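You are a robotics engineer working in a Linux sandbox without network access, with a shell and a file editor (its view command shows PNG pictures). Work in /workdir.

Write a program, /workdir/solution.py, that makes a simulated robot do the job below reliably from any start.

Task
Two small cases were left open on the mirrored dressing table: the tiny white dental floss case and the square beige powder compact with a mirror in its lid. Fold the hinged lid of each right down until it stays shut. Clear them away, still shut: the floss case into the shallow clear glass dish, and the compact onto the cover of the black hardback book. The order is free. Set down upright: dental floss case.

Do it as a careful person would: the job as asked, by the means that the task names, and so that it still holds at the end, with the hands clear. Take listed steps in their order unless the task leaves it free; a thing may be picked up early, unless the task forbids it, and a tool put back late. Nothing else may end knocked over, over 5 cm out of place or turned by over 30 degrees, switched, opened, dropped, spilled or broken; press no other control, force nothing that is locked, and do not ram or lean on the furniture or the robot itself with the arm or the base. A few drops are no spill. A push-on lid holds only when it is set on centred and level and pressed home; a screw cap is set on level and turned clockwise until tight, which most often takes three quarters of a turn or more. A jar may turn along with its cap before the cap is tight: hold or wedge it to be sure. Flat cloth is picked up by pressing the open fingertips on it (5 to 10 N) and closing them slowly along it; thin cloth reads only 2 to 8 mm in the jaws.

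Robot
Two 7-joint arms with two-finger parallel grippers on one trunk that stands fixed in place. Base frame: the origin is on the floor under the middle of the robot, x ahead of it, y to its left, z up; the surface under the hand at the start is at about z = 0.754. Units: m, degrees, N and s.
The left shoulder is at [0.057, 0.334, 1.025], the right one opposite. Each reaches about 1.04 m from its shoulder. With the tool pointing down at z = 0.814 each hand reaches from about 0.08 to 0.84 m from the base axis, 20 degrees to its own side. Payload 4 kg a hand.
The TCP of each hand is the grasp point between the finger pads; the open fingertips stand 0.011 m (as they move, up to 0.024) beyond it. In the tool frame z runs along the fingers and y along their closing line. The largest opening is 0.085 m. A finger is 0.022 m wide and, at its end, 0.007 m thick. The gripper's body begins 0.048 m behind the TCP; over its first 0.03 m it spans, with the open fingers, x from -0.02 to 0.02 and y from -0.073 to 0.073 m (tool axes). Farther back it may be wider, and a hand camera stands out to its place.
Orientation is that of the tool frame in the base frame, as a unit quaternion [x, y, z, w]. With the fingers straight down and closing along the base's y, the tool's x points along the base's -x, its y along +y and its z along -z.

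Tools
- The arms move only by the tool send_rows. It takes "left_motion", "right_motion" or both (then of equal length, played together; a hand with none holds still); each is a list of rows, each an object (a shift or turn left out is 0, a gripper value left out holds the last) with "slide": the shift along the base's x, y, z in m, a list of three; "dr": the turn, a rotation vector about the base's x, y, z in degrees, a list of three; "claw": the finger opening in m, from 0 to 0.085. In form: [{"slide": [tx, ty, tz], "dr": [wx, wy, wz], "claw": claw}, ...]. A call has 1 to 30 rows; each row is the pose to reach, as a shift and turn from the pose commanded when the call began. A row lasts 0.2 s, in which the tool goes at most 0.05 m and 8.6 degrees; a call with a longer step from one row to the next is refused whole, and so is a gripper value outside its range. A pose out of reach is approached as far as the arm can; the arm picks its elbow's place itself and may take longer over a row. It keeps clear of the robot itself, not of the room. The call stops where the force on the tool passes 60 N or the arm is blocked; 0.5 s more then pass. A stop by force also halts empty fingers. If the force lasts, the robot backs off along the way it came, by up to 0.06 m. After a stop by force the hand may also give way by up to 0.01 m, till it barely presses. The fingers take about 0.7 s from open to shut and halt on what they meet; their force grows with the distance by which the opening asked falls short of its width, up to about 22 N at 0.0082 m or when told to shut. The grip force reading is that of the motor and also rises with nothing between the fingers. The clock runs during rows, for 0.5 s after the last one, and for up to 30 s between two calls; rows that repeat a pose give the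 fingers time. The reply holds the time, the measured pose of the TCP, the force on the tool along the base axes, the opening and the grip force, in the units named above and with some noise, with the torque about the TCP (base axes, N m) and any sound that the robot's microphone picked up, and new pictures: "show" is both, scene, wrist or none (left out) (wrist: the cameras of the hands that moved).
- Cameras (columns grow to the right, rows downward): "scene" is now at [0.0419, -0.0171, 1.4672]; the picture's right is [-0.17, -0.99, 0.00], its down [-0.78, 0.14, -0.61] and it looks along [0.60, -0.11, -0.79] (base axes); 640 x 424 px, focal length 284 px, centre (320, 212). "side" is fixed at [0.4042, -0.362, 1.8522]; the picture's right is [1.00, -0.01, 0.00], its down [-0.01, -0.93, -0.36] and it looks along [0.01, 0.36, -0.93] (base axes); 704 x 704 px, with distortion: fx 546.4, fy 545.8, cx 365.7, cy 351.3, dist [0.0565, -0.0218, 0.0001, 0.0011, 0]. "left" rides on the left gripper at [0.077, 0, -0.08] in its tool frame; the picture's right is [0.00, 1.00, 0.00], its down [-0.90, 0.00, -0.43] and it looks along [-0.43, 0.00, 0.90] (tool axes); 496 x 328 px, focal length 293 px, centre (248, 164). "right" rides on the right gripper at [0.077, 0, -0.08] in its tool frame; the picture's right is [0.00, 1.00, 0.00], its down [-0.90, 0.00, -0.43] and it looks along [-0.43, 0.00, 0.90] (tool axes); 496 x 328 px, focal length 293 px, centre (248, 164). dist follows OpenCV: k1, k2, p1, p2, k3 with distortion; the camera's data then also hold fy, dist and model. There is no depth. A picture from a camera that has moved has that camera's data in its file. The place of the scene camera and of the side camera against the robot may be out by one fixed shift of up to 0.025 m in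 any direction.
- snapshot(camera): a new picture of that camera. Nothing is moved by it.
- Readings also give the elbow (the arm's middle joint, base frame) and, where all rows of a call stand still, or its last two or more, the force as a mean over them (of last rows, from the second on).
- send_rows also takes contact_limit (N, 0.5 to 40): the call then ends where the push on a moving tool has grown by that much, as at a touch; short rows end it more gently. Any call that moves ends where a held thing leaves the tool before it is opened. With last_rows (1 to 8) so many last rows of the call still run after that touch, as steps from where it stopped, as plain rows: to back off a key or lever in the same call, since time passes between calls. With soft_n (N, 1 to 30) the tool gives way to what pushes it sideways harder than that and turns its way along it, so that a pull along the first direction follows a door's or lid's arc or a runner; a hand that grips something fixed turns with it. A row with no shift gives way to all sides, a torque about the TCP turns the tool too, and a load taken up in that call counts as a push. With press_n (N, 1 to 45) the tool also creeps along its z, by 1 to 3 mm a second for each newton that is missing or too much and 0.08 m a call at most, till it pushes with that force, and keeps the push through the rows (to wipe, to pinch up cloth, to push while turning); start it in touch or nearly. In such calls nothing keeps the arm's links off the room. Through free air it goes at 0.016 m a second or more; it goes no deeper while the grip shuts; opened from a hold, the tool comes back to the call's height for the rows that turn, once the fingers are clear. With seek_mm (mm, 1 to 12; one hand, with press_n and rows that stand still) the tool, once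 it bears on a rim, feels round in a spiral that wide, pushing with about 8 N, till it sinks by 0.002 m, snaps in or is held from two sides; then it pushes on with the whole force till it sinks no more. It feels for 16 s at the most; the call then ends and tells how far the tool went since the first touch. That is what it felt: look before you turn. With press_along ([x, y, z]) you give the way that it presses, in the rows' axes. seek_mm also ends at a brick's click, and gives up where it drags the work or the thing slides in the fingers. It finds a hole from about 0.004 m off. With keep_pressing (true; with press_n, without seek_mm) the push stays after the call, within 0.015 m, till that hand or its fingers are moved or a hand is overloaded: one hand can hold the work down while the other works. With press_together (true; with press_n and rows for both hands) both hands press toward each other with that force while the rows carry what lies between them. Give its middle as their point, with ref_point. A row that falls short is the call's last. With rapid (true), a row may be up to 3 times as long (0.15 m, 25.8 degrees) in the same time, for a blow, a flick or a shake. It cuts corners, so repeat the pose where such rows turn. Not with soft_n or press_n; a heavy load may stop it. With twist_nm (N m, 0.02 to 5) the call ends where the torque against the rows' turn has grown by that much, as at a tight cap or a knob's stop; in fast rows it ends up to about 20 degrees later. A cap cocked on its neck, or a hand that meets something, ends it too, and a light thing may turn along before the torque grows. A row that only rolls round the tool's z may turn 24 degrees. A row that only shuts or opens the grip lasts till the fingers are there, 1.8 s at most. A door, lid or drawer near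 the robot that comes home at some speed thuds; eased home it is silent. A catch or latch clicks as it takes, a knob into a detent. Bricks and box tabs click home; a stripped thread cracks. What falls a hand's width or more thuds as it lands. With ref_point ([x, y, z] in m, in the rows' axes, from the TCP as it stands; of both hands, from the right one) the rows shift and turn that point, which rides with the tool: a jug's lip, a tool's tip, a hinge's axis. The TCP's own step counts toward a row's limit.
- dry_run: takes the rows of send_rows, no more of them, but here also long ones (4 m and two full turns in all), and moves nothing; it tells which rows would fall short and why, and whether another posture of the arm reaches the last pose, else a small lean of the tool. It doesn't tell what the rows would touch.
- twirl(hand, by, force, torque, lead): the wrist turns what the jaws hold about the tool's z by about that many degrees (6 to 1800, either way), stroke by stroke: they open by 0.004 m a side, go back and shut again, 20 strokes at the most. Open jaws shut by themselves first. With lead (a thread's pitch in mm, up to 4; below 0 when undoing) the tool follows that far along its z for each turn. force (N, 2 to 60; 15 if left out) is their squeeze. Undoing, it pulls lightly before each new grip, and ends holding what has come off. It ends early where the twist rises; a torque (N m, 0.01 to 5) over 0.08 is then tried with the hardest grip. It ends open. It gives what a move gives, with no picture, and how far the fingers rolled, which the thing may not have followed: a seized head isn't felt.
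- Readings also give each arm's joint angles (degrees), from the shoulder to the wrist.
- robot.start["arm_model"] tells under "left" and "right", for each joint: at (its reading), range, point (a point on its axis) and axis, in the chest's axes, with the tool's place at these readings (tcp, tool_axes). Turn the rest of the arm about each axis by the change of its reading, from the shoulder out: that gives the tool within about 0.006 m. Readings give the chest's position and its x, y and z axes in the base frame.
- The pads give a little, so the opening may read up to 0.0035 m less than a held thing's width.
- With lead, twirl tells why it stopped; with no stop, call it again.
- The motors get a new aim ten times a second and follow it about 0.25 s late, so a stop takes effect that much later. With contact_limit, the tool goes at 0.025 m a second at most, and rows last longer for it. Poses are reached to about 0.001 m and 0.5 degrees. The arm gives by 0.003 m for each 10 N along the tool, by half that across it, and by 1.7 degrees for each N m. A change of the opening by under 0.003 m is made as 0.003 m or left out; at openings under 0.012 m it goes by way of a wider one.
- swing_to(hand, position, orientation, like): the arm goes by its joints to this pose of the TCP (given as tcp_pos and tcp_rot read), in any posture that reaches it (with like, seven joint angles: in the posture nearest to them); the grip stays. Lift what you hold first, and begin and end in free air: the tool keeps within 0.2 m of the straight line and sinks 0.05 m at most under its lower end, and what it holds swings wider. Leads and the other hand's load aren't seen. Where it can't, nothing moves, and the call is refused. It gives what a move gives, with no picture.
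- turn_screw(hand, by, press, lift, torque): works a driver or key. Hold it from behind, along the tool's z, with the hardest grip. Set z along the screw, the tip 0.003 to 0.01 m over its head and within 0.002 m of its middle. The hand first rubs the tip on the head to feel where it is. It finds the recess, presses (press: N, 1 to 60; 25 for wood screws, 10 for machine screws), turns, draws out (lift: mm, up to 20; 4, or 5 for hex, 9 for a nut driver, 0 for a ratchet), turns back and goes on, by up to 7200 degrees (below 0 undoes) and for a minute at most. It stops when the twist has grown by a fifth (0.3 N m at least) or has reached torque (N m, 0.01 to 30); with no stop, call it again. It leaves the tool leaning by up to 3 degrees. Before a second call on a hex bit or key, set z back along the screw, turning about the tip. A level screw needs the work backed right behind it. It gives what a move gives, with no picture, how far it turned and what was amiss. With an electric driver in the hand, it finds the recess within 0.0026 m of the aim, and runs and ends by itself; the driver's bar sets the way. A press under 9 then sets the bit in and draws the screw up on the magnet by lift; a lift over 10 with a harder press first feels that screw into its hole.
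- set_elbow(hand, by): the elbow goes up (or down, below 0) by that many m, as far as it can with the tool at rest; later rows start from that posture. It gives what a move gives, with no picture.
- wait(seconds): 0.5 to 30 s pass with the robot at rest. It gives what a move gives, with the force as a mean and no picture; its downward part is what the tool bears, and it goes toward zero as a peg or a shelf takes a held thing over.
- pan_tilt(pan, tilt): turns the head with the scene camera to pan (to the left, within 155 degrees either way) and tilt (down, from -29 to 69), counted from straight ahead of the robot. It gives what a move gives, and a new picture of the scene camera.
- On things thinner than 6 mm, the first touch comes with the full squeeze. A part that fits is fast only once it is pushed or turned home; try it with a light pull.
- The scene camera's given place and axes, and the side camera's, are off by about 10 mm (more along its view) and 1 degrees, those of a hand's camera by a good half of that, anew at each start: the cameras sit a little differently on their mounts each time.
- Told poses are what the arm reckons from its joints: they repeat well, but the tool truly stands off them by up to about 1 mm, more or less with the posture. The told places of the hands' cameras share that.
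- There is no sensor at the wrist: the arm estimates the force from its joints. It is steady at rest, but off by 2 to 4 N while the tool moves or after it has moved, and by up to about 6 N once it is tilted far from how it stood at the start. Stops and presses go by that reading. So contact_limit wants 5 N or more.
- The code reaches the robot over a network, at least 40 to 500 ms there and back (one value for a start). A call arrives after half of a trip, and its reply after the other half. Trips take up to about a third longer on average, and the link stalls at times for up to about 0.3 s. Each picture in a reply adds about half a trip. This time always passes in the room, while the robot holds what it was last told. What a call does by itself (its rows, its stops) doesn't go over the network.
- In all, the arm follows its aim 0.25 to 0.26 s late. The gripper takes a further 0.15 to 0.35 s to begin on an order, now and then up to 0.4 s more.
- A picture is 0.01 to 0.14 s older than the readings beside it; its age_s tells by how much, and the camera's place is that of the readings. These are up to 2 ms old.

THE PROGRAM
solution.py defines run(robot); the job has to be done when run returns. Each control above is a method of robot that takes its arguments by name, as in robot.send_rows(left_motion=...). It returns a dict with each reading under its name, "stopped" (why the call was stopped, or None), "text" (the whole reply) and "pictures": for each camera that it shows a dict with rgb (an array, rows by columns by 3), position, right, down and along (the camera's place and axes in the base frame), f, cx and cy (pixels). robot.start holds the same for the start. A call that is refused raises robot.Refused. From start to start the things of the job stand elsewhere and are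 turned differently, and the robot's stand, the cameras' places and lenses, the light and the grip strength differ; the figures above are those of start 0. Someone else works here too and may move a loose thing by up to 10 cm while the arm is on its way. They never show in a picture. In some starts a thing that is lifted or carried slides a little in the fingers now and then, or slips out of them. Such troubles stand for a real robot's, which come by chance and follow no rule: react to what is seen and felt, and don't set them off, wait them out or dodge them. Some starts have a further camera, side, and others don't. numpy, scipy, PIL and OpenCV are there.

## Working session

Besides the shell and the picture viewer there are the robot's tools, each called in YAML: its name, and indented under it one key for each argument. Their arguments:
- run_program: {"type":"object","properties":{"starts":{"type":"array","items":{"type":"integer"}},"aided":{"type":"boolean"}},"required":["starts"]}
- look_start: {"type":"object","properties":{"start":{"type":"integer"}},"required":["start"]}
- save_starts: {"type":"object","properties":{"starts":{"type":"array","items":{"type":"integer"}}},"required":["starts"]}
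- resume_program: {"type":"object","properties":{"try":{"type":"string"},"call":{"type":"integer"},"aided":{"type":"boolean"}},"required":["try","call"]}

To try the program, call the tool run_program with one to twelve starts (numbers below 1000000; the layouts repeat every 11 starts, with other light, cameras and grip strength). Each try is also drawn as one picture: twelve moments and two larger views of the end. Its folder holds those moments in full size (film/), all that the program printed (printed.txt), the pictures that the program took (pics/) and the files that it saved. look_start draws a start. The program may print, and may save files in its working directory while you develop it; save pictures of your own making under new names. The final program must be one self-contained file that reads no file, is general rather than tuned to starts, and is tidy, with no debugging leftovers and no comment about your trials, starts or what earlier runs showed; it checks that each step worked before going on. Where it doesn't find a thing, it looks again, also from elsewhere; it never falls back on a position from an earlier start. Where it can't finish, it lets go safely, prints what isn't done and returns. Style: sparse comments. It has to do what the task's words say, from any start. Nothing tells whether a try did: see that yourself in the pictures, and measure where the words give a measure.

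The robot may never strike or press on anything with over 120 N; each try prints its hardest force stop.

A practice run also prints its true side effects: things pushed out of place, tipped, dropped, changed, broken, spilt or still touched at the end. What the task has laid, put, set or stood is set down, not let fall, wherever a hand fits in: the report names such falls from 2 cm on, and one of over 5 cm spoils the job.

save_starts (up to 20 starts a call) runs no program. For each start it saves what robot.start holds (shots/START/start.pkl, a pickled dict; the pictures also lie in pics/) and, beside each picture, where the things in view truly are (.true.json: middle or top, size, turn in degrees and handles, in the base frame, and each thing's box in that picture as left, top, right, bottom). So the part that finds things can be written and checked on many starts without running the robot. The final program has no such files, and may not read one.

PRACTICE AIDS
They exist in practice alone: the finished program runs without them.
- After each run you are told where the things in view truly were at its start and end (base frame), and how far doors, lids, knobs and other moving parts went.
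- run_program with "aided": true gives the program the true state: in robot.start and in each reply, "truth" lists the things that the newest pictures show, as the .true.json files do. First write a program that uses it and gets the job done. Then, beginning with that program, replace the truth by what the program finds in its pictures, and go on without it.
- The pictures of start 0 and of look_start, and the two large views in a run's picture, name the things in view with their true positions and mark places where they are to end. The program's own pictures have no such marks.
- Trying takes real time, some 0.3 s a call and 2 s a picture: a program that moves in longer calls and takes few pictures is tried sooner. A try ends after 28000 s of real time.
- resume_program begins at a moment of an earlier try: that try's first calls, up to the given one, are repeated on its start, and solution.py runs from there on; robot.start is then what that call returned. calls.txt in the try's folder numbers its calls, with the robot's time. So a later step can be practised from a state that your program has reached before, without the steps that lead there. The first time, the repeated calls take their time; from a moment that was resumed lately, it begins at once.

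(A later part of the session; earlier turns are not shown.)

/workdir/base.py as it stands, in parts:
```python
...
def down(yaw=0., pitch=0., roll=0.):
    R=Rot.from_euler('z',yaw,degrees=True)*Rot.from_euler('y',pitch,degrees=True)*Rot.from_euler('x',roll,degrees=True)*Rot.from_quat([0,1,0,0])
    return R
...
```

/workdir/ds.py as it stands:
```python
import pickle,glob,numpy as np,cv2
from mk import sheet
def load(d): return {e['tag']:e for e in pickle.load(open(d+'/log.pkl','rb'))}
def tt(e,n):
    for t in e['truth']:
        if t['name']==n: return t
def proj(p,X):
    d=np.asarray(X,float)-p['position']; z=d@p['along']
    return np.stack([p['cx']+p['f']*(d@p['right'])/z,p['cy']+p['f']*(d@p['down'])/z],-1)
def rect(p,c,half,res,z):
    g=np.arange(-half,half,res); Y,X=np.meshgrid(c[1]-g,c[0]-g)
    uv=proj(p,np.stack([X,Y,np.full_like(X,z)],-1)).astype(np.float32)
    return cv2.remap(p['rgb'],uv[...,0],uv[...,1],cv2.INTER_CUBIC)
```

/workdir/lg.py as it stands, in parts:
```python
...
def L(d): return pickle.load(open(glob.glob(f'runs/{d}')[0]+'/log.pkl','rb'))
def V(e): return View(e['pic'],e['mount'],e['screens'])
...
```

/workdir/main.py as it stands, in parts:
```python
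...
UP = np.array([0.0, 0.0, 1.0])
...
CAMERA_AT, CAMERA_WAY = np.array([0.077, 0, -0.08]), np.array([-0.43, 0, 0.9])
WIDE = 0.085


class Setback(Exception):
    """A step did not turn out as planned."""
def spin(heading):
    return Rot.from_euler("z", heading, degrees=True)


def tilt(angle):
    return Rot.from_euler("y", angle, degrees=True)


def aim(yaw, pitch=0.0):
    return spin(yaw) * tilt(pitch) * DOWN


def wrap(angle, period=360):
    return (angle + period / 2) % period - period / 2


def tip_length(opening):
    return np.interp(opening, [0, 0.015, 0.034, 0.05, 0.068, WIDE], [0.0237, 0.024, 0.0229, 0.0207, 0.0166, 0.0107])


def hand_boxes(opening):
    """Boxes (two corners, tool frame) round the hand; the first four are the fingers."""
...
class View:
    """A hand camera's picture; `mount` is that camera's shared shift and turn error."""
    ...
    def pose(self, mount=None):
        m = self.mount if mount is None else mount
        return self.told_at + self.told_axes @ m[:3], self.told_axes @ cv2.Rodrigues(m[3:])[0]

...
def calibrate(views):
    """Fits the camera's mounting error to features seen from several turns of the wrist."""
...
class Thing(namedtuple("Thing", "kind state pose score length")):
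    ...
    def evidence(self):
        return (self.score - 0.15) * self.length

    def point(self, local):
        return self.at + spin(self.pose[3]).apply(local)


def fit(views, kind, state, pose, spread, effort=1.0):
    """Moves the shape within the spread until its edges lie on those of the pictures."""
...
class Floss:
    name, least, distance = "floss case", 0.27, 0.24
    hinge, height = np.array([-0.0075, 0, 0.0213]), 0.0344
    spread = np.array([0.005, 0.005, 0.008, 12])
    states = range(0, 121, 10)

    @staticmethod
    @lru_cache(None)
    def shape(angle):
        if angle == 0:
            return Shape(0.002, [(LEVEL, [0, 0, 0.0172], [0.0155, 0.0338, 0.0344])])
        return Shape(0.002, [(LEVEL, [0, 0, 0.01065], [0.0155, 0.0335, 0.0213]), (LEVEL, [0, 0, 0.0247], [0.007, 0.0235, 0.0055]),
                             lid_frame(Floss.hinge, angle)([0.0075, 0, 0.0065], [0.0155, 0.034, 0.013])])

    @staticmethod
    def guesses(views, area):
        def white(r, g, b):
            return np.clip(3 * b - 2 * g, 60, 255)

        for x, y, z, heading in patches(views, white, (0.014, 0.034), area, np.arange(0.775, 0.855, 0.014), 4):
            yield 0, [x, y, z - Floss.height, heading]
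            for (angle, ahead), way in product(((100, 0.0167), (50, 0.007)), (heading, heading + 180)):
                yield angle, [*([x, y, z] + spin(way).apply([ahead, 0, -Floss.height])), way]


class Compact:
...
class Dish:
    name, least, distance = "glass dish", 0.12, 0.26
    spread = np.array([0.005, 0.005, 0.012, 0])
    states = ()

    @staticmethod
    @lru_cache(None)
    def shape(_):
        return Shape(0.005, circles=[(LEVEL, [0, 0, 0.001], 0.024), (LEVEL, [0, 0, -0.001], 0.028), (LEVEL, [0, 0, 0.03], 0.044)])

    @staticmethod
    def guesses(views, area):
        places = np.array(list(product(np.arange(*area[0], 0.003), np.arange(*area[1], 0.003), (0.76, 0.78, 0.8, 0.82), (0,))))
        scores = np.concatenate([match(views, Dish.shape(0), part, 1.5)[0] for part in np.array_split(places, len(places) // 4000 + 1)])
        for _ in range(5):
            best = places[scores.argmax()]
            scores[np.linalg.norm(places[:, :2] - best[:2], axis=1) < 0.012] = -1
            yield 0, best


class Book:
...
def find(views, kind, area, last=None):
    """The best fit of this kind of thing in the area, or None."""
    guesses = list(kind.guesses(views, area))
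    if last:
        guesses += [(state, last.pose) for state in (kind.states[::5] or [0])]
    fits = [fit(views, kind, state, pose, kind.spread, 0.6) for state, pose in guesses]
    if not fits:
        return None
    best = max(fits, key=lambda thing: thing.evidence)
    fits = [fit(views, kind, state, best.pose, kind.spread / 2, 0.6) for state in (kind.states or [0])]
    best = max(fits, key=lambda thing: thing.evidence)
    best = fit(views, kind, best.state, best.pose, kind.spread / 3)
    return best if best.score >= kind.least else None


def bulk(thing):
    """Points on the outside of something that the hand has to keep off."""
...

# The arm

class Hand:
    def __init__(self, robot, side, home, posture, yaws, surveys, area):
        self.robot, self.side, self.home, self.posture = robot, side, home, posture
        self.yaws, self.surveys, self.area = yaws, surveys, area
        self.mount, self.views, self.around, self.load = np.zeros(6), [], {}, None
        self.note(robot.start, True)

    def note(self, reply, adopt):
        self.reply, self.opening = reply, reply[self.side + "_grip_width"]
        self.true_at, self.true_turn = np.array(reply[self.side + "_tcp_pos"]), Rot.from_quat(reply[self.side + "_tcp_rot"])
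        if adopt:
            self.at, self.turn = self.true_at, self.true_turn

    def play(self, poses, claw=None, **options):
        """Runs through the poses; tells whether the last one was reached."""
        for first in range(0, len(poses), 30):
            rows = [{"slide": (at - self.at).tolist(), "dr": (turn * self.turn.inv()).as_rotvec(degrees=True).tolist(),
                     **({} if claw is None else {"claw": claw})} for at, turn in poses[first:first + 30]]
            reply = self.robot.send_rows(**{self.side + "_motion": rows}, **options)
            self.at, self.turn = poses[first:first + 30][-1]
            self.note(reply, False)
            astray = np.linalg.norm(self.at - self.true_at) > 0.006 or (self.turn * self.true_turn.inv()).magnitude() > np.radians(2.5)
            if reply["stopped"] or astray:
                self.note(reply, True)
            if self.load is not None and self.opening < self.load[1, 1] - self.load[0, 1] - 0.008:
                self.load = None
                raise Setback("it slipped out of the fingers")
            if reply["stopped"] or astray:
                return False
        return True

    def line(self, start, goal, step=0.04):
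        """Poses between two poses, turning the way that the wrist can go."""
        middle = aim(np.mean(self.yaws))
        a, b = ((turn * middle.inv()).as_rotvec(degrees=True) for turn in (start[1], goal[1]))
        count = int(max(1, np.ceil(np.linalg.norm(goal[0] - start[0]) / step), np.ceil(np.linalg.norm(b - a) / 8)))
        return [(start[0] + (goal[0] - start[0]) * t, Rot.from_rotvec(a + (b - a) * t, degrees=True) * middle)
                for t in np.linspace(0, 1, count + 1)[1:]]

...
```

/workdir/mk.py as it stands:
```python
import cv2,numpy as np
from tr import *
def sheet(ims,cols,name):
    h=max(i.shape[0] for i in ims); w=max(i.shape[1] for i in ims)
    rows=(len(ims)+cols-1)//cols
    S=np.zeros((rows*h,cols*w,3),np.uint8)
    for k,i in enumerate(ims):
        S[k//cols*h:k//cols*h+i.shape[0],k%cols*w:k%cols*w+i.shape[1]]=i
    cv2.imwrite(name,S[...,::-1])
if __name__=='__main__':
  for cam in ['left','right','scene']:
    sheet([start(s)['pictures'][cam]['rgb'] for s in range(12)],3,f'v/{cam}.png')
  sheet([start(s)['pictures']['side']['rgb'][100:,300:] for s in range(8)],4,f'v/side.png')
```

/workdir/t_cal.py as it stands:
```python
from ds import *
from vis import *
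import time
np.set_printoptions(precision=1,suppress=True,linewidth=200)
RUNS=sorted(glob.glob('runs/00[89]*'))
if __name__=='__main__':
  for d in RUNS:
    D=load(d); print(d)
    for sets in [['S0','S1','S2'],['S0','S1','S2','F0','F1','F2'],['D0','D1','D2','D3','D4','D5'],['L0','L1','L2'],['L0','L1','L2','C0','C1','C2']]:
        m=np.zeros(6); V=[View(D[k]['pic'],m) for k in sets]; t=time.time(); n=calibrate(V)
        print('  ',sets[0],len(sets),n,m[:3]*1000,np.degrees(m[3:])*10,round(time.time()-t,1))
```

```bash
cd /workdir && cat > t_state.py <<'EOF'
import re,sys
from lg import *
import main as M
np.set_printoptions(precision=1,suppress=True,linewidth=220)
for d in sys.argv[1:]:
  for dd in sorted(glob.glob('runs/'+d)):
    dd=dd[5:]; E=L(dd); n=0
    for l in open(f'runs/{dd}/log.txt'):
        m=re.search(r'FIND (floss case|powder compact) (\[[\d, ]+\])',l)
        if not m: continue
        idx=eval(m[2]); K=Floss if m[1][0]=='f' else Compact
        if len(idx)!=3: continue
        n+=1
        if n>12: break
        T=E[idx[-1]]['truth']; t=T['dental floss case' if K is Floss else 'powder compact']; lid=T['floss case lid' if K is Floss else 'powder compact lid']['now']
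        vs=[V(E[i]) for i in idx]; pose=np.array([*t['centre'][:2],t['foot_top_z'][0],t['yaw']-(90 if K is Floss else 0)])
        out=[]
        for s in (0,10,20,30,40,50,60,100):
            b=max((fit(vs,K,s,pose+[0,0,0,w],K.spread,.6) for w in ((0,180) if K is Floss else (0,90,180,270))),key=lambda t:t.evidence)
            out.append(f'{s}:{b.score:.2f}/{b.evidence*1000:.0f}/{(b.pose[2]-pose[2])*1000:+.0f}')
        print(dd,K.name[0],round(lid),' '.join(out))
EOF
python3 t_state.py '011_*'
```

```text
011_start0 f 101 0:0.28/21/-12 10:0.31/37/+6 20:0.30/35/-13 30:0.26/27/-14 40:0.37/52/+1 50:0.29/37/+4 60:0.31/43/-2 100:0.51/109/+1
011_start0 f 48 0:0.33/28/+8 10:0.30/36/+0 20:0.31/36/-2 30:0.40/57/-2 40:0.41/65/+1 50:0.48/84/+1 60:0.31/43/-2 100:0.25/31/-1
011_start0 f 0 0:0.60/72/+1 10:0.48/76/-0 20:0.36/48/+1 30:0.29/33/+7 40:0.29/36/+5 50:0.26/30/-3 60:0.23/22/-2 100:0.26/34/-7
011_start0 f 0 0:0.55/59/-0 10:0.38/54/-2 20:0.35/47/-2 30:0.29/32/+0 40:0.27/30/+3 50:0.23/21/+2 60:0.21/16/-2 100:0.20/16/-9
011_start0 p 100 0:0.55/128/-7 10:0.48/178/-10 20:0.49/172/-13 30:0.44/145/-9 40:0.38/110/-14 50:0.35/107/-8 60:0.37/127/-1 100:0.52/336/+0
011_start0 p 0 0:0.54/124/+1 10:0.51/167/-8 20:0.44/128/-14 30:0.36/103/-15 40:0.35/98/-9 50:0.29/72/-2 60:0.25/52/-4 100:0.24/82/+6
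011_start0 p 0 0:0.58/130/-0 10:0.46/167/-3 20:0.45/122/-13 30:0.37/102/-16 40:0.33/80/-9 50:0.27/55/+5 60:0.23/48/+6 100:0.26/97/+5
011_start0 p 0 0:0.56/133/-0 10:0.53/170/-8 20:0.45/120/-14 30:0.36/95/-15 40:0.31/73/-8 50:0.27/56/+5 60:0.22/45/+7 100:0.26/95/+6
011_start0 p 0 0:0.57/135/+1 10:0.54/180/-9 20:0.47/140/-16 30:0.35/91/-15 40:0.38/107/-10 50:0.28/62/-2 60:0.27/64/-5 100:0.26/100/+5
011_start0 p 0 0:0.56/130/-0 10:0.50/165/-8 20:0.42/120/-6 30:0.36/103/-8 40:0.34/90/-10 50:0.27/60/-2 60:0.25/52/-3 100:0.27/92/+6
011_start0 p 0 0:0.56/132/-0 10:0.52/174/-7 20:0.44/131/-6 30:0.37/107/-14 40:0.35/98/-10 50:0.29/70/-5 60:0.27/61/-4 100:0.25/91/+3
011_start0 p 0 0:0.55/128/+0 10:0.53/175/-8 20:0.45/134/-6 30:0.37/110/-8 40:0.36/101/-8 50:0.31/82/-2 60:0.26/60/-2 100:0.25/90/+4
011_start9 f 101 0:0.28/19/-10 10:0.33/35/+7 20:0.33/35/-8 30:0.24/16/-12 40:0.36/43/-4 50:0.29/32/+1 60:0.33/43/-3 100:0.57/112/-1
011_start9 f 102 0:0.23/13/-13 10:0.24/22/+3 20:0.22/15/-14 30:0.37/47/-8 40:0.42/58/-4 50:0.30/34/-7 60:0.37/54/-2 100:0.55/117/-1
011_start9 f 102 0:0.28/19/-8 10:0.32/34/+4 20:0.27/24/-14 30:0.46/63/-3 40:0.37/45/-3 50:0.30/35/-3 60:0.35/49/-1 100:0.59/122/-1
011_start9 f 52 0:0.33/28/+0 10:0.42/65/+2 20:0.40/51/+4 30:0.48/67/+1 40:0.50/73/-1 50:0.60/102/-1 60:0.40/60/-1 100:0.21/18/+0
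011_start9 f 0 0:0.59/67/-2 10:0.53/77/-1 20:0.37/42/-2 30:0.32/37/-3 40:0.29/29/-3 50:0.29/31/-4 60:0.24/22/-1 100:0.25/29/-9
011_start9 f 0 0:0.57/61/-2 10:0.46/72/-4 20:0.46/70/-3 30:0.35/46/-1 40:0.29/35/+2 50:0.26/29/-2 60:0.27/33/-4 100:0.20/15/-8
011_start9 f 0 0:0.57/62/-2 10:0.44/68/-4 20:0.45/69/-3 30:0.36/48/-2 40:0.31/40/+1 50:0.27/31/-1 60:0.28/37/-5 100:0.20/16/-9
011_start9 f 0 0:0.56/60/+1 10:0.46/74/+0 20:0.45/70/-3 30:0.34/44/-1 40:0.30/36/+4 50:0.26/29/-0 60:0.29/37/-5 100:0.19/13/-6
011_start9 f 0 0:0.57/61/-2 10:0.43/67/-1 20:0.44/66/-4 30:0.35/46/-2 40:0.31/40/+1 50:0.27/32/-1 60:0.27/33/-2 100:0.21/17/-0
011_start9 f 0 0:0.56/61/-0 10:0.46/74/-5 20:0.44/67/-3 30:0.33/43/-1 40:0.29/34/+1 50:0.26/28/-1 60:0.27/33/-5 100:0.21/20/-9
011_start9 f 0 0:0.58/63/-2 10:0.47/74/-3 20:0.41/58/-3 30:0.32/39/-0 40:0.30/38/-7 50:0.26/30/-4 60:0.26/30/-3 100:0.20/16/-9
011_start9 f 0 0:0.56/61/-2 10:0.45/70/-4 20:0.42/62/-3 30:0.33/41/-2 40:0.30/39/+1 50:0.27/30/-0 60:0.26/31/-5 100:0.21/18/+1
```

```bash
cd /workdir && cp main.py main_v1.py && python3 - <<'EOF'
s=open('main.py').read()
def rep(a,b,n=1):
    global s
    assert s.count(a)==n,(a,s.count(a))
    s=s.replace(a,b)
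rep("return (self.score - 0.15) * self.length","return (self.score - 0.75 * self.kind.least) * self.length")
rep("    states = range(0, 121, 10)\n","    states = LID_ANGLES\n",2)
rep("WIDE = 0.085\n","WIDE = 0.085\nLID_ANGLES = (0, *range(30, 121, 10))\n")
rep("(kind.states[::5] or [0])","kind.states[::4]")
rep("(kind.states or [0])","kind.states")
rep("    states = ()\n","    states = (0,)\n",3)
i=s.index("# The arm")
s=s[:i]+'''# The arm

class Hand:
    def __init__(self, robot, side, home, posture, cruise, surveys, area):
        self.robot, self.side, self.home, self.posture = robot, side, home, posture
        self.cruise, self.surveys, self.area = cruise, surveys, area
        self.outward = np.sign(home[1])
        self.yaws = sorted((0, 190 * self.outward))
        self.mount, self.views, self.around, self.load = np.zeros(6), [], {}, None
        self.note(robot.start, True)

    def note(self, reply, adopt):
        self.reply, self.opening = reply, reply[self.side + "_grip_width"]
        self.true_at, self.true_turn = np.array(reply[self.side + "_tcp_pos"]), Rot.from_quat(reply[self.side + "_tcp_rot"])
        if adopt:
            self.at, self.turn = self.true_at, self.true_turn

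    def play(self, poses, claw=None, **options):
        """Runs through the poses; tells whether the last one was reached."""
        for first in range(0, len(poses), 30):
            rows = [{"slide": (at - self.at).tolist(), "dr": (turn * self.turn.inv()).as_rotvec(degrees=True).tolist(),
                     **({} if claw is None else {"claw": claw})} for at, turn in poses[first:first + 30]]
            reply = self.robot.send_rows(**{self.side + "_motion": rows}, **options)
            self.at, self.turn = poses[first:first + 30][-1]
            self.note(reply, False)
            astray = np.linalg.norm(self.at - self.true_at) > 0.006 or (self.turn * self.true_turn.inv()).magnitude() > np.radians(2.5)
            if reply["stopped"] or astray:
                self.note(reply, True)
            if self.load is not None and self.opening < self.load[1, 1] - self.load[0, 1] - 0.008:
                self.load = None
                raise Setback("it slipped out of the fingers")
            if reply["stopped"] or astray:
                return False
        return True

    def line(self, start, goal, step=0.04):
        """Poses between two poses, turning the way that the wrist can go."""
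        middle = aim(np.mean(self.yaws))
        a, b = ((turn * middle.inv()).as_rotvec(degrees=True) for turn in (start[1], goal[1]))
        count = int(max(1, np.ceil(np.linalg.norm(goal[0] - start[0]) / step), np.ceil(np.linalg.norm(b - a) / 8)))
        return [(start[0] + (goal[0] - start[0]) * t, Rot.from_rotvec(a + (b - a) * t, degrees=True) * middle)
                for t in np.linspace(0, 1, count + 1)[1:]]

    def move(self, *goals, step=0.04, rest=0, **options):
        poses = [(self.at, self.turn)]
        for goal in goals:
            poses += self.line(poses[-1], goal, step)
        return self.play(poses[1:] + poses[-1:] * rest, **options)

    def must_move(self, *goals, **options):
        if not self.move(*goals, **options):
            raise Setback("the arm did not get there")

    def travel(self, at, turn, height, **options):
        """Goes up to at least that height, across and down again."""
        height = max(height, min(at[2], self.at[2]))
        start, end = (np.array([*p[:2], max(p[2], height)]) for p in (self.at, at))
        goals = [(start, self.turn)] * bool(start[2] > self.at[2]) + [(end, turn)] + [(at, turn)] * bool(end[2] > at[2])
        self.must_move(*goals, rest=1, **options)

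    def feel(self, at, limit, step=0.003):
        """Goes towards the place until it is stopped twice at one spot; tells whether it was."""
        for _ in range(4):
            before = self.true_at
            if self.move((at, self.turn), step=step, contact_limit=limit):
                return False
            if np.linalg.norm(self.true_at - before) < 0.002:
                break
        return True

    def set_claw(self, opening):
        self.play([(self.at, self.turn)] * 2, claw=opening)

    def view(self):
        """The picture of the last move if it took one, else a new one."""
        if self.side not in self.reply.get("pictures", {}):
            self.play([(self.at, self.turn)], show="wrist")
        boxes = list(hand_boxes(self.opening)[:4]) + ([] if self.load is None else [self.load])
        screens = [self.true_at + self.true_turn.apply(list(product(*box.T))) for box in boxes]
        return View(self.reply["pictures"][self.side], self.mount, screens)

    def look(self, sights):
        """Pictures from sights (target, distance, yaw, pitch); the first ones also calibrate the camera."""
        views = []
        for target, distance, yaw, pitch in sights:
            turn = aim(yaw, pitch)
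            at = np.array(target) - turn.apply(CAMERA_WAY * distance + CAMERA_AT)
            at[2] = max(at[2], self.cruise)
            try:
                self.travel(at, turn, self.cruise, show="wrist", claw=WIDE if self.load is None else None)
            except Setback:
                if self.reply["stopped"]:
                    raise
            views.append(self.view())
        if len(self.views) < 9:
            self.views += views
            calibrate(self.views)
        return views

    def facing(self, heading, period):
        """The yaws within the wrist's range that line up with the heading."""
        return np.arange(self.yaws[0] + (heading - self.yaws[0]) % period, self.yaws[1], period)

    def clearance(self, poses, opening):
        points = np.vstack([[[0, 0, 0]]] + [bulk(thing) for thing in self.around.values()])
        boxes = np.array(list(hand_boxes(opening)) + ([] if self.load is None else [self.load]))
        gaps = []
        for at, turn in poses:
            local = turn.inv().apply(points - at)[:, None]
            out = np.maximum(boxes[:, 0] - local, local - boxes[:, 1])
            gaps.append((np.linalg.norm(np.maximum(out, 0), axis=2) + np.minimum(out.max(2), 0)).min())
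        return min(gaps)

    def choose(self, plans, opening):
        """Of plans (drawback, poses), the one that best keeps off the things around, also on the way down."""
        def merit(plan):
            drawback, poses = plan
            way_down = [(poses[0][0] + UP * rise, poses[0][1]) for rise in (0.03, 0.06, 0.09)]
            return min(self.clearance(poses + way_down, opening), 0.015) - drawback

        best = max(plans, key=merit)
        if merit(best) + best[0] < 0:
            raise Setback("there is no room for the hand")
        return best[1]

    def rise(self, height):
        if self.at[2] < height:
            self.move((np.array([*self.at[:2], height]), self.turn))

    def go_home(self):
        self.rise(self.home[2])
        if self.at[0] > 0.47:
            self.move((np.array([0.47, *self.at[1:]]), self.turn))
        turn = aim(self.outward * 30)
        try:
            self.note(self.robot.swing_to(hand=self.side, position=self.home, orientation=turn.as_quat().tolist(), like=self.posture), True)
        except self.robot.Refused:
            self.move((np.array(self.home), turn))


# The job

def close_look(hand, kind, at):
    angles = [(10, -5), (30, -18), (58, -10)] if at[0] > 0.68 else [(8, 6), (50, 20), (95, 6)]
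    if abs(yaw_of(hand.turn)) > 50:
        angles.reverse()
    return hand.look([(at + UP * 0.02, kind.distance, hand.outward * yaw, pitch) for yaw, pitch in angles])


def near(at, reach):
    return [(at[0] - reach, at[0] + reach), (at[1] - reach, at[1] + reach)]


def locate(hand, kind, last):
    """Looks closely where the thing last was; if it is gone, searches the table from other places."""
    for shift in (None, (0, 0), (0.04, 0.08), (-0.04, -0.08)):
        if shift:
            views = hand.look([(np.add(target, [*shift, 0]), *rest) for target, *rest in hand.surveys])
            last = find(views, kind, hand.area)
        for _ in range(2):
            if last:
                before, last = last, find(close_look(hand, kind, last.at), kind, near(last.at, 0.2 if kind is Book else 0.13), last)
                if last and np.linalg.norm(last.at - before.at) < 0.05:
                    return last
    return None


def still_there(hand, thing):
    reach = thing.kind.spread
    now = fit([hand.view()], thing.kind, thing.state, thing.pose, reach * [1, 1, 0, 1])
    return (now.score > 0.8 * thing.kind.least and np.linalg.norm(now.at - thing.at) < 0.7 * reach[0]
            and abs(now.pose[3] - thing.pose[3]) <= 0.6 * reach[3])


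def hover(hand, case, at, turn, opening):
    hand.travel(at, turn, hand.cruise, claw=opening, show="wrist")
    if not still_there(hand, case):
        raise Setback("it is no longer where it was")


def come_down(hand, case, at):
    """Lowers the fingers beside the case, and makes sure that it has not been moved meanwhile."""
    if hand.feel(at, 7, step=0.005) and hand.true_at[2] > at[2] + 0.005:
        raise Setback("something is in the way")
    if not still_there(hand, case):
        raise Setback("it is no longer where it was")


def fold_floss(hand, case):
    """Holds the lid by its ends and swings it about the hinge, by up to half of the way."""
    sweep = case.state + 6 if case.state < 65 else case.state / 2 + 2
    offset = np.array([-0.003 if case.state >= 65 else 0.003, 0, 0.008 + tip_length(0.034)])
    plans = []
    for yaw in hand.facing(case.pose[3], 180):
        poses = []
        for share in np.sin(np.linspace(0, np.pi / 2, 31)):
            lean = tilt(sweep * (share - 0.5))
            at = case.point(Floss.hinge + lean.apply(offset) + [0.0015 * share, 0, -0.0005 * (share > 0)])
            poses.append((at, spin(case.pose[3]) * lean * aim(yaw - case.pose[3])))
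        plans.append((abs(yaw + 80) * 1e-5, poses))
    (at, turn), *swing = hand.choose(plans, 0.048)
    hover(hand, case, at + UP * 0.025, turn, 0.048)
    come_down(hand, case, at)
    hand.set_claw(0.0)
    gripped = abs(hand.opening - 0.034) < 0.004
    if gripped:
        hand.play(swing)
    hand.set_claw(0.048)
    if not gripped:
        raise Setback("the lid was not gripped")


def fold_compact(hand, case):
    """Draws the shut fingertips from behind the lid along its arc, and eases it home."""
    plans = []
    for across, yaw in product((0, 0.014, -0.014, 0.027, -0.027), hand.facing(case.pose[3], 90)):
        half = 0.011 if abs(wrap(yaw - case.pose[3], 180)) < 45 else 0.0075
        poses = [(case.point(Compact.hinge + tilt(-angle).apply([0.059, across, 0.008]) + [-half, 0, tip_length(0)]), aim(yaw))
                 for angle in np.arange(case.state + 6, 7, -4)]
        plans.append((abs(across) * 0.1 + abs(yaw - 40) * 2e-5, poses))
    (at, turn), *arc = hand.choose(plans, 0)
    hover(hand, case, at + UP * 0.025, turn, 0.0)
    come_down(hand, case, at)
    if not hand.play(arc):
        raise Setback("the lid did not give way")
    hand.feel(np.array([*hand.at[:2], case.at[2] + Compact.height + tip_length(0) - 0.006]), 6, step=0.001)


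Grip = namedtuple("Grip", "span opening heading period lean tips size")
GRIPS = {Floss: Grip(0.015, 0.034, 90, 180, 0, 0.011, 0.034), Compact: Grip(0.068, WIDE, 0, 90, -15, 0.0055, 0.068)}


def holding(kind, at, yaw):
    """The tool's pose when it holds a case that stands at that place."""
    grip = GRIPS[kind]
    turn = aim(yaw, grip.lean)
    return at + UP * grip.tips - turn.apply([0, 0, tip_length(grip.span)]), turn


def press_shut(hand, case, yaw):
    """Presses the lid home with the shut fingertips; gives the case with its height as felt."""
    top = case.at + UP * (case.kind.height + tip_length(0))
    hover(hand, case, top + UP * 0.015, aim(yaw), 0.0)
    touched = hand.feel(top - UP * 0.008, 10, step=0.002)
    error = hand.true_at[2] - top[2]
    hand.move((hand.at + UP * 0.025, hand.turn))
    if not touched or abs(error) > 0.005:
        raise Setback("the lid is not down")
    return case._replace(pose=case.pose + [0, 0, error, 0])


def pick_up(hand, case):
    grip = GRIPS[case.kind]
    heading = case.pose[3] + grip.heading
    plans = [(abs(abs(yaw) - 40) * 2e-5 + abs(wrap(yaw - heading, 180)) * 4e-5, [holding(case.kind, case.at, yaw)])
             for yaw in hand.facing(heading, grip.period)]
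    yaw = yaw_of(hand.choose(plans, grip.opening)[0][1])
    case = press_shut(hand, case, yaw)
    at, turn = holding(case.kind, case.at, yaw)
    hand.must_move((at + UP * (case.kind.height + 0.01), turn), claw=grip.opening, rest=4)
    come_down(hand, case, at)
    hand.set_claw(0.0)
    if not -0.003 < hand.opening - grip.span < 0.007:
        hand.set_claw(grip.opening)
        raise Setback("it was not gripped")
    corners = product((-grip.size / 2, grip.size / 2), (-grip.span / 2, grip.span / 2), (0, case.kind.height))
    local = turn.inv().apply(case.at + spin(yaw).apply(list(corners)) - at)
    hand.load = np.array([local.min(0), local.max(0)])
    return at, turn


def carry(hand, at, turn):
    """Carries the load there, just high enough to pass the things around."""
    for height in np.arange(at[2], at[2] + 0.2, 0.01):
        start, end = (np.array([*p[:2], max(height, p[2])]) for p in (hand.at, at))
        if hand.clearance(hand.line((start, hand.turn), (end, turn), 0.01), hand.opening) > 0.02:
            break
    hand.travel(at, turn, height, step=0.025, show="wrist")


def set_down(hand, kind, at):
    """Lowers the load till it stands, and only then lets go."""
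    if not hand.feel(at - UP * 0.02, 6):
        raise Setback("nothing is under it")
    hand.load = None
    hand.set_claw(GRIPS[kind].opening)


def seat(goal):
    return goal.at + UP * 0.005 if goal.kind is Dish else goal.at - [0.008, 0, 0]


def has_arrived(case, goal):
    offset = spin(-goal.pose[3]).apply(case.at - goal.at)
    if goal.kind is Dish:
        return np.hypot(*offset[:2]) < 0.015 and abs(offset[2] - 0.005) < 0.012
    return (np.abs(offset[:2]) < np.array(Book.size) / 2 - 0.036).all() and abs(offset[2]) < 0.012


def deliver(hand, case, goal):
    origin = pick_up(hand, case)
    try:
        for _ in range(3):
            at, turn = holding(case.kind, seat(goal), -40 if goal.kind is Dish else 15)
            carry(hand, at + UP * 0.05, turn)
            if still_there(hand, goal):
                return set_down(hand, case.kind, at)
            goal = locate(hand, goal.kind, goal)
            if not goal:
                break
            hand.around[goal.kind] = goal
        raise Setback("its place was not found again")
    except Setback:
        if hand.load is not None:
            carry(hand, origin[0] + UP * 0.03, origin[1])
            set_down(hand, case.kind, origin[0])
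        raise


def clear_away(hand, kind, goal_kind, fold, others):
    """Looks, takes the next step and looks again, till the case stands shut in its place. Tells what is amiss."""
    views = hand.look(hand.surveys)
    case, goal = find(views, kind, hand.area), find(views, goal_kind, hand.area)
    hand.around = {other: thing for other in others if (thing := find(views, other, hand.area))}
    goal = locate(hand, goal_kind, goal)
    if goal:
        hand.around[goal_kind] = goal
    trouble = "it was not shut and put in its place"
    for _ in range(12):
        try:
            case = locate(hand, kind, case)
            if not case:
                return "it was not found"
            if case.state:
                fold(hand, case)
                continue
            if goal_kind not in hand.around:
                return f"the {goal_kind.name} was not found"
            if has_arrived(case, hand.around[goal_kind]):
                return None
            deliver(hand, case, hand.around[goal_kind])
            case = case._replace(pose=np.array([*seat(hand.around[goal_kind]), 0]))
        except Setback as setback:
            trouble = str(setback)
            hand.rise(hand.cruise)
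    return trouble


def run(robot):
    right = Hand(robot, "right", [0.42, -0.22, 1.08], [-25, 20, -62, 88, 17, 85, 112], 0.93,
                 [([0.54, -0.10, 0.77], 0.36, 0, 0), ([0.54, -0.20, 0.77], 0.36, -40, 12), ([0.54, -0.18, 0.77], 0.36, -95, 0),
                  ([0.55, -0.44, 0.81], 0.34, -90, 0), ([0.55, -0.44, 0.81], 0.34, -45, 12), ([0.55, -0.44, 0.81], 0.34, -6, 6)],
                 [(0.38, 0.8), (-0.68, 0.2)])
    left = Hand(robot, "left", [0.42, 0.32, 1.08], [-30, 18, -50, 88, 15, 83, 130], 0.995,
                [([0.54, 0.35, 0.81], 0.36, 4, 0), ([0.58, 0.35, 0.81], 0.36, 45, 10), ([0.56, 0.35, 0.81], 0.36, 95, 0),
                 ([0.74, 0.38, 0.88], 0.33, 50, -10), ([0.74, 0.38, 0.88], 0.33, 10, -10)],
                [(0.36, 0.95), (0.05, 0.7)])
    for hand in (left, right):
        hand.go_home()
    for hand, kind, goal_kind, fold, others in ((right, Floss, Dish, fold_floss, ()), (left, Compact, Book, fold_compact, (BottleCap,))):
        try:
            trouble = clear_away(hand, kind, goal_kind, fold, others)
        except (Setback, robot.Refused) as error:
            trouble = str(error)
        print(f"Not done with the {kind.name}: {trouble}." if trouble else f"The {kind.name} is shut and in its place.")
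        hand.go_home()
'''
rep('''def wrap(angle''','''def yaw_of(turn):
    x, y, _ = turn.apply([0, 1, 0])
    return np.degrees(np.arctan2(-x, y))


def wrap(angle''')
rep('''    best = fit(views, kind, best.state, best.pose, kind.spread / 3)
''','''    best = fit(views, kind, best.state, best.pose, kind.spread / 3)
    if kind is Compact and last and not best.state:
        best.pose[3] = last.pose[3] + wrap(best.pose[3] - last.pose[3], 90)
''')
open('main.py','w').write(s)
EOF
python3 -c "
from main import *
for y in (-170,-40,0,30,170): print(yaw_of(aim(y,-15)))"
cat main.py dbg.py > solution.py; python3 t_find.py 2>&1 | tail -36
```

```text
-170.0
-39.99999999999999
-0.0
29.999999999999996
170.0
runs/008_start0
  floss 100 0.42 [-0.3 -0.8 -3.8  0. ] dish 0 0.25 [-0.4 -0.1 -3.5  0. ] 3.6 3.1
  comp 100 0.53 [ 0.3  0.1 -1.4  0.9] book 0 0.39 [-2.1  0.4  2.  -0.1] cap 0 0.57 [ 1.2  0.4 -0.8 -0. ] 1.5
runs/008_start1
  floss 100 0.42 [ 0.2 -0.4 -1.  -1.2] dish 0 0.24 [-0.4  0.  -1.4 -0. ] 4.0 3.5
  comp 100 0.61 [-0.3 -0.8  0.5  0.1] book 0 0.45 [-4.3 -2.1  5.4 -0.3] cap 0 0.53 [-0.4 -0.2 -0.5 -0. ] 1.5
runs/008_start2
  floss 100 0.41 [ 0.  -1.   0.6  0.4] dish 0 0.33 [-0.  -0.9 -0.1  0. ] 3.8 3.4
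  comp 100 0.60 [-0.5  0.2  0.3 -0.1] book 0 0.46 [-1.5  0.8  2.1 -0.3] cap 0 0.57 [-1.   0.5  0.2 -0. ] 1.6
runs/008_start3
  floss 100 0.37 [-0.  -0.8  0.9  0.8] dish 0 0.18 [ 0.7 -0.1 -0.2 -0. ] 3.9 3.3
  comp 100 0.51 [ 0.2 -1.6 -3.5 -0.3] book 0 0.49 [-0.7 -2.7  0.  -0.4] cap 0 0.59 [ 0.  -1.4 -3.1 -0. ] 1.5
runs/009_start15
  floss 100 0.44 [ 2.2 -1.3 -2.3  1.3] dish 0 0.25 [ 1.2 -1.9 -2.4  0. ] 3.8 3.4
  comp 100 0.58 [ 0.1 -1.1 -1.3 -0.1] book 0 0.44 [-0.9 -0.5  1.  -0.1] cap 0 0.61 [ 0.2 -0.  -1.5 -0. ] 1.5
runs/009_start16
  floss 100 0.50 [-0.2 -0.8  1.7 -0.2] dish 0 0.23 [-0.1 -0.4  0.1  0. ] 3.7 3.4
  comp 100 0.43 [ 3.8 -1.7  3.4 -1.2] book 0 0.42 [ 1.3 -2.9  7.2 -0.8] cap 0 0.42 [ 1.8 -2.2  4.5 -0. ] 1.6
runs/009_start17
  floss 100 0.35 [ 0.1 -0.5 -3.9 -1.1] dish 0 0.36 [-1. -1. -3. -0.] 3.4 3.4
  comp 100 0.57 [-0.  -0.2 -2.7  1.6] book 0 0.41 [-6.7 -1.2  3.9  0.6] cap 0 0.60 [-0.8  0.9 -2.8 -0. ] 1.5
runs/009_start18
  floss 100 0.46 [ 1.  -0.6  1.  -0.4] dish 0 0.24 [-1.1 -3.   0.6  0. ] 3.9 3.3
  comp 100 0.58 [-0.2 -1.6  0.3  0.2] book 0 0.43 [-3.7 -4.1  7.  -0.3] cap 0 0.55 [ 0.  -1.4  0.7 -0. ] 1.3
runs/009_start19
  floss 100 0.46 [ 0.6 -0.3  0.3  1.1] dish 0 0.22 [-0.5 -0.5  0.4  0. ] 3.5 3.2
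  comp 100 0.49 [-0.7 -0.9 -4.1  1.3] book 0 0.46 [-1.4 -0.  -0.1 -0.2] cap 0 0.53 [-0.7 -0.3 -2.7 -0. ] 1.2
runs/009_start21
  floss 100 0.40 [ 0.2  0.5 -0.8 -0.3] dish 0 0.23 [-0.3  0.8  0.3 -0. ] 3.8 3.5
  comp 100 0.55 [ 1.5 -0.7  2.4  1.4] book 0 0.47 [ 0.8 -0.5  3.2 -0.7] cap 0 0.58 [ 1.5 -0.3  1.6 -0. ] 1.4
runs/009_start23
  floss 100 0.43 [ 1.   0.1  2.6 -0.7] dish 0 0.27 [ 0.5 -0.1  2.6 -0. ] 4.1 3.7
  comp 100 0.61 [ 0.6 -1.2  1.6  0.1] book 0 0.43 [-3.2 -2.1  6.1 -0.4] cap 0 0.55 [ 0.5 -0.8  0.9 -0. ] 1.6
runs/009_start9
  floss 100 0.48 [-1.1 -1.  -0.5 -0.1] dish 0 0.31 [-1.8  0.   1.7 -0. ] 3.5 3.3
  comp 100 0.48 [-0.6 -0.5 -0.6 -0.4] book 0 0.45 [-0.2  0.7  1.3 -0.3] cap 0 0.56 [ 0.5 -0.1 -0.8 -0. ] 1.3
```

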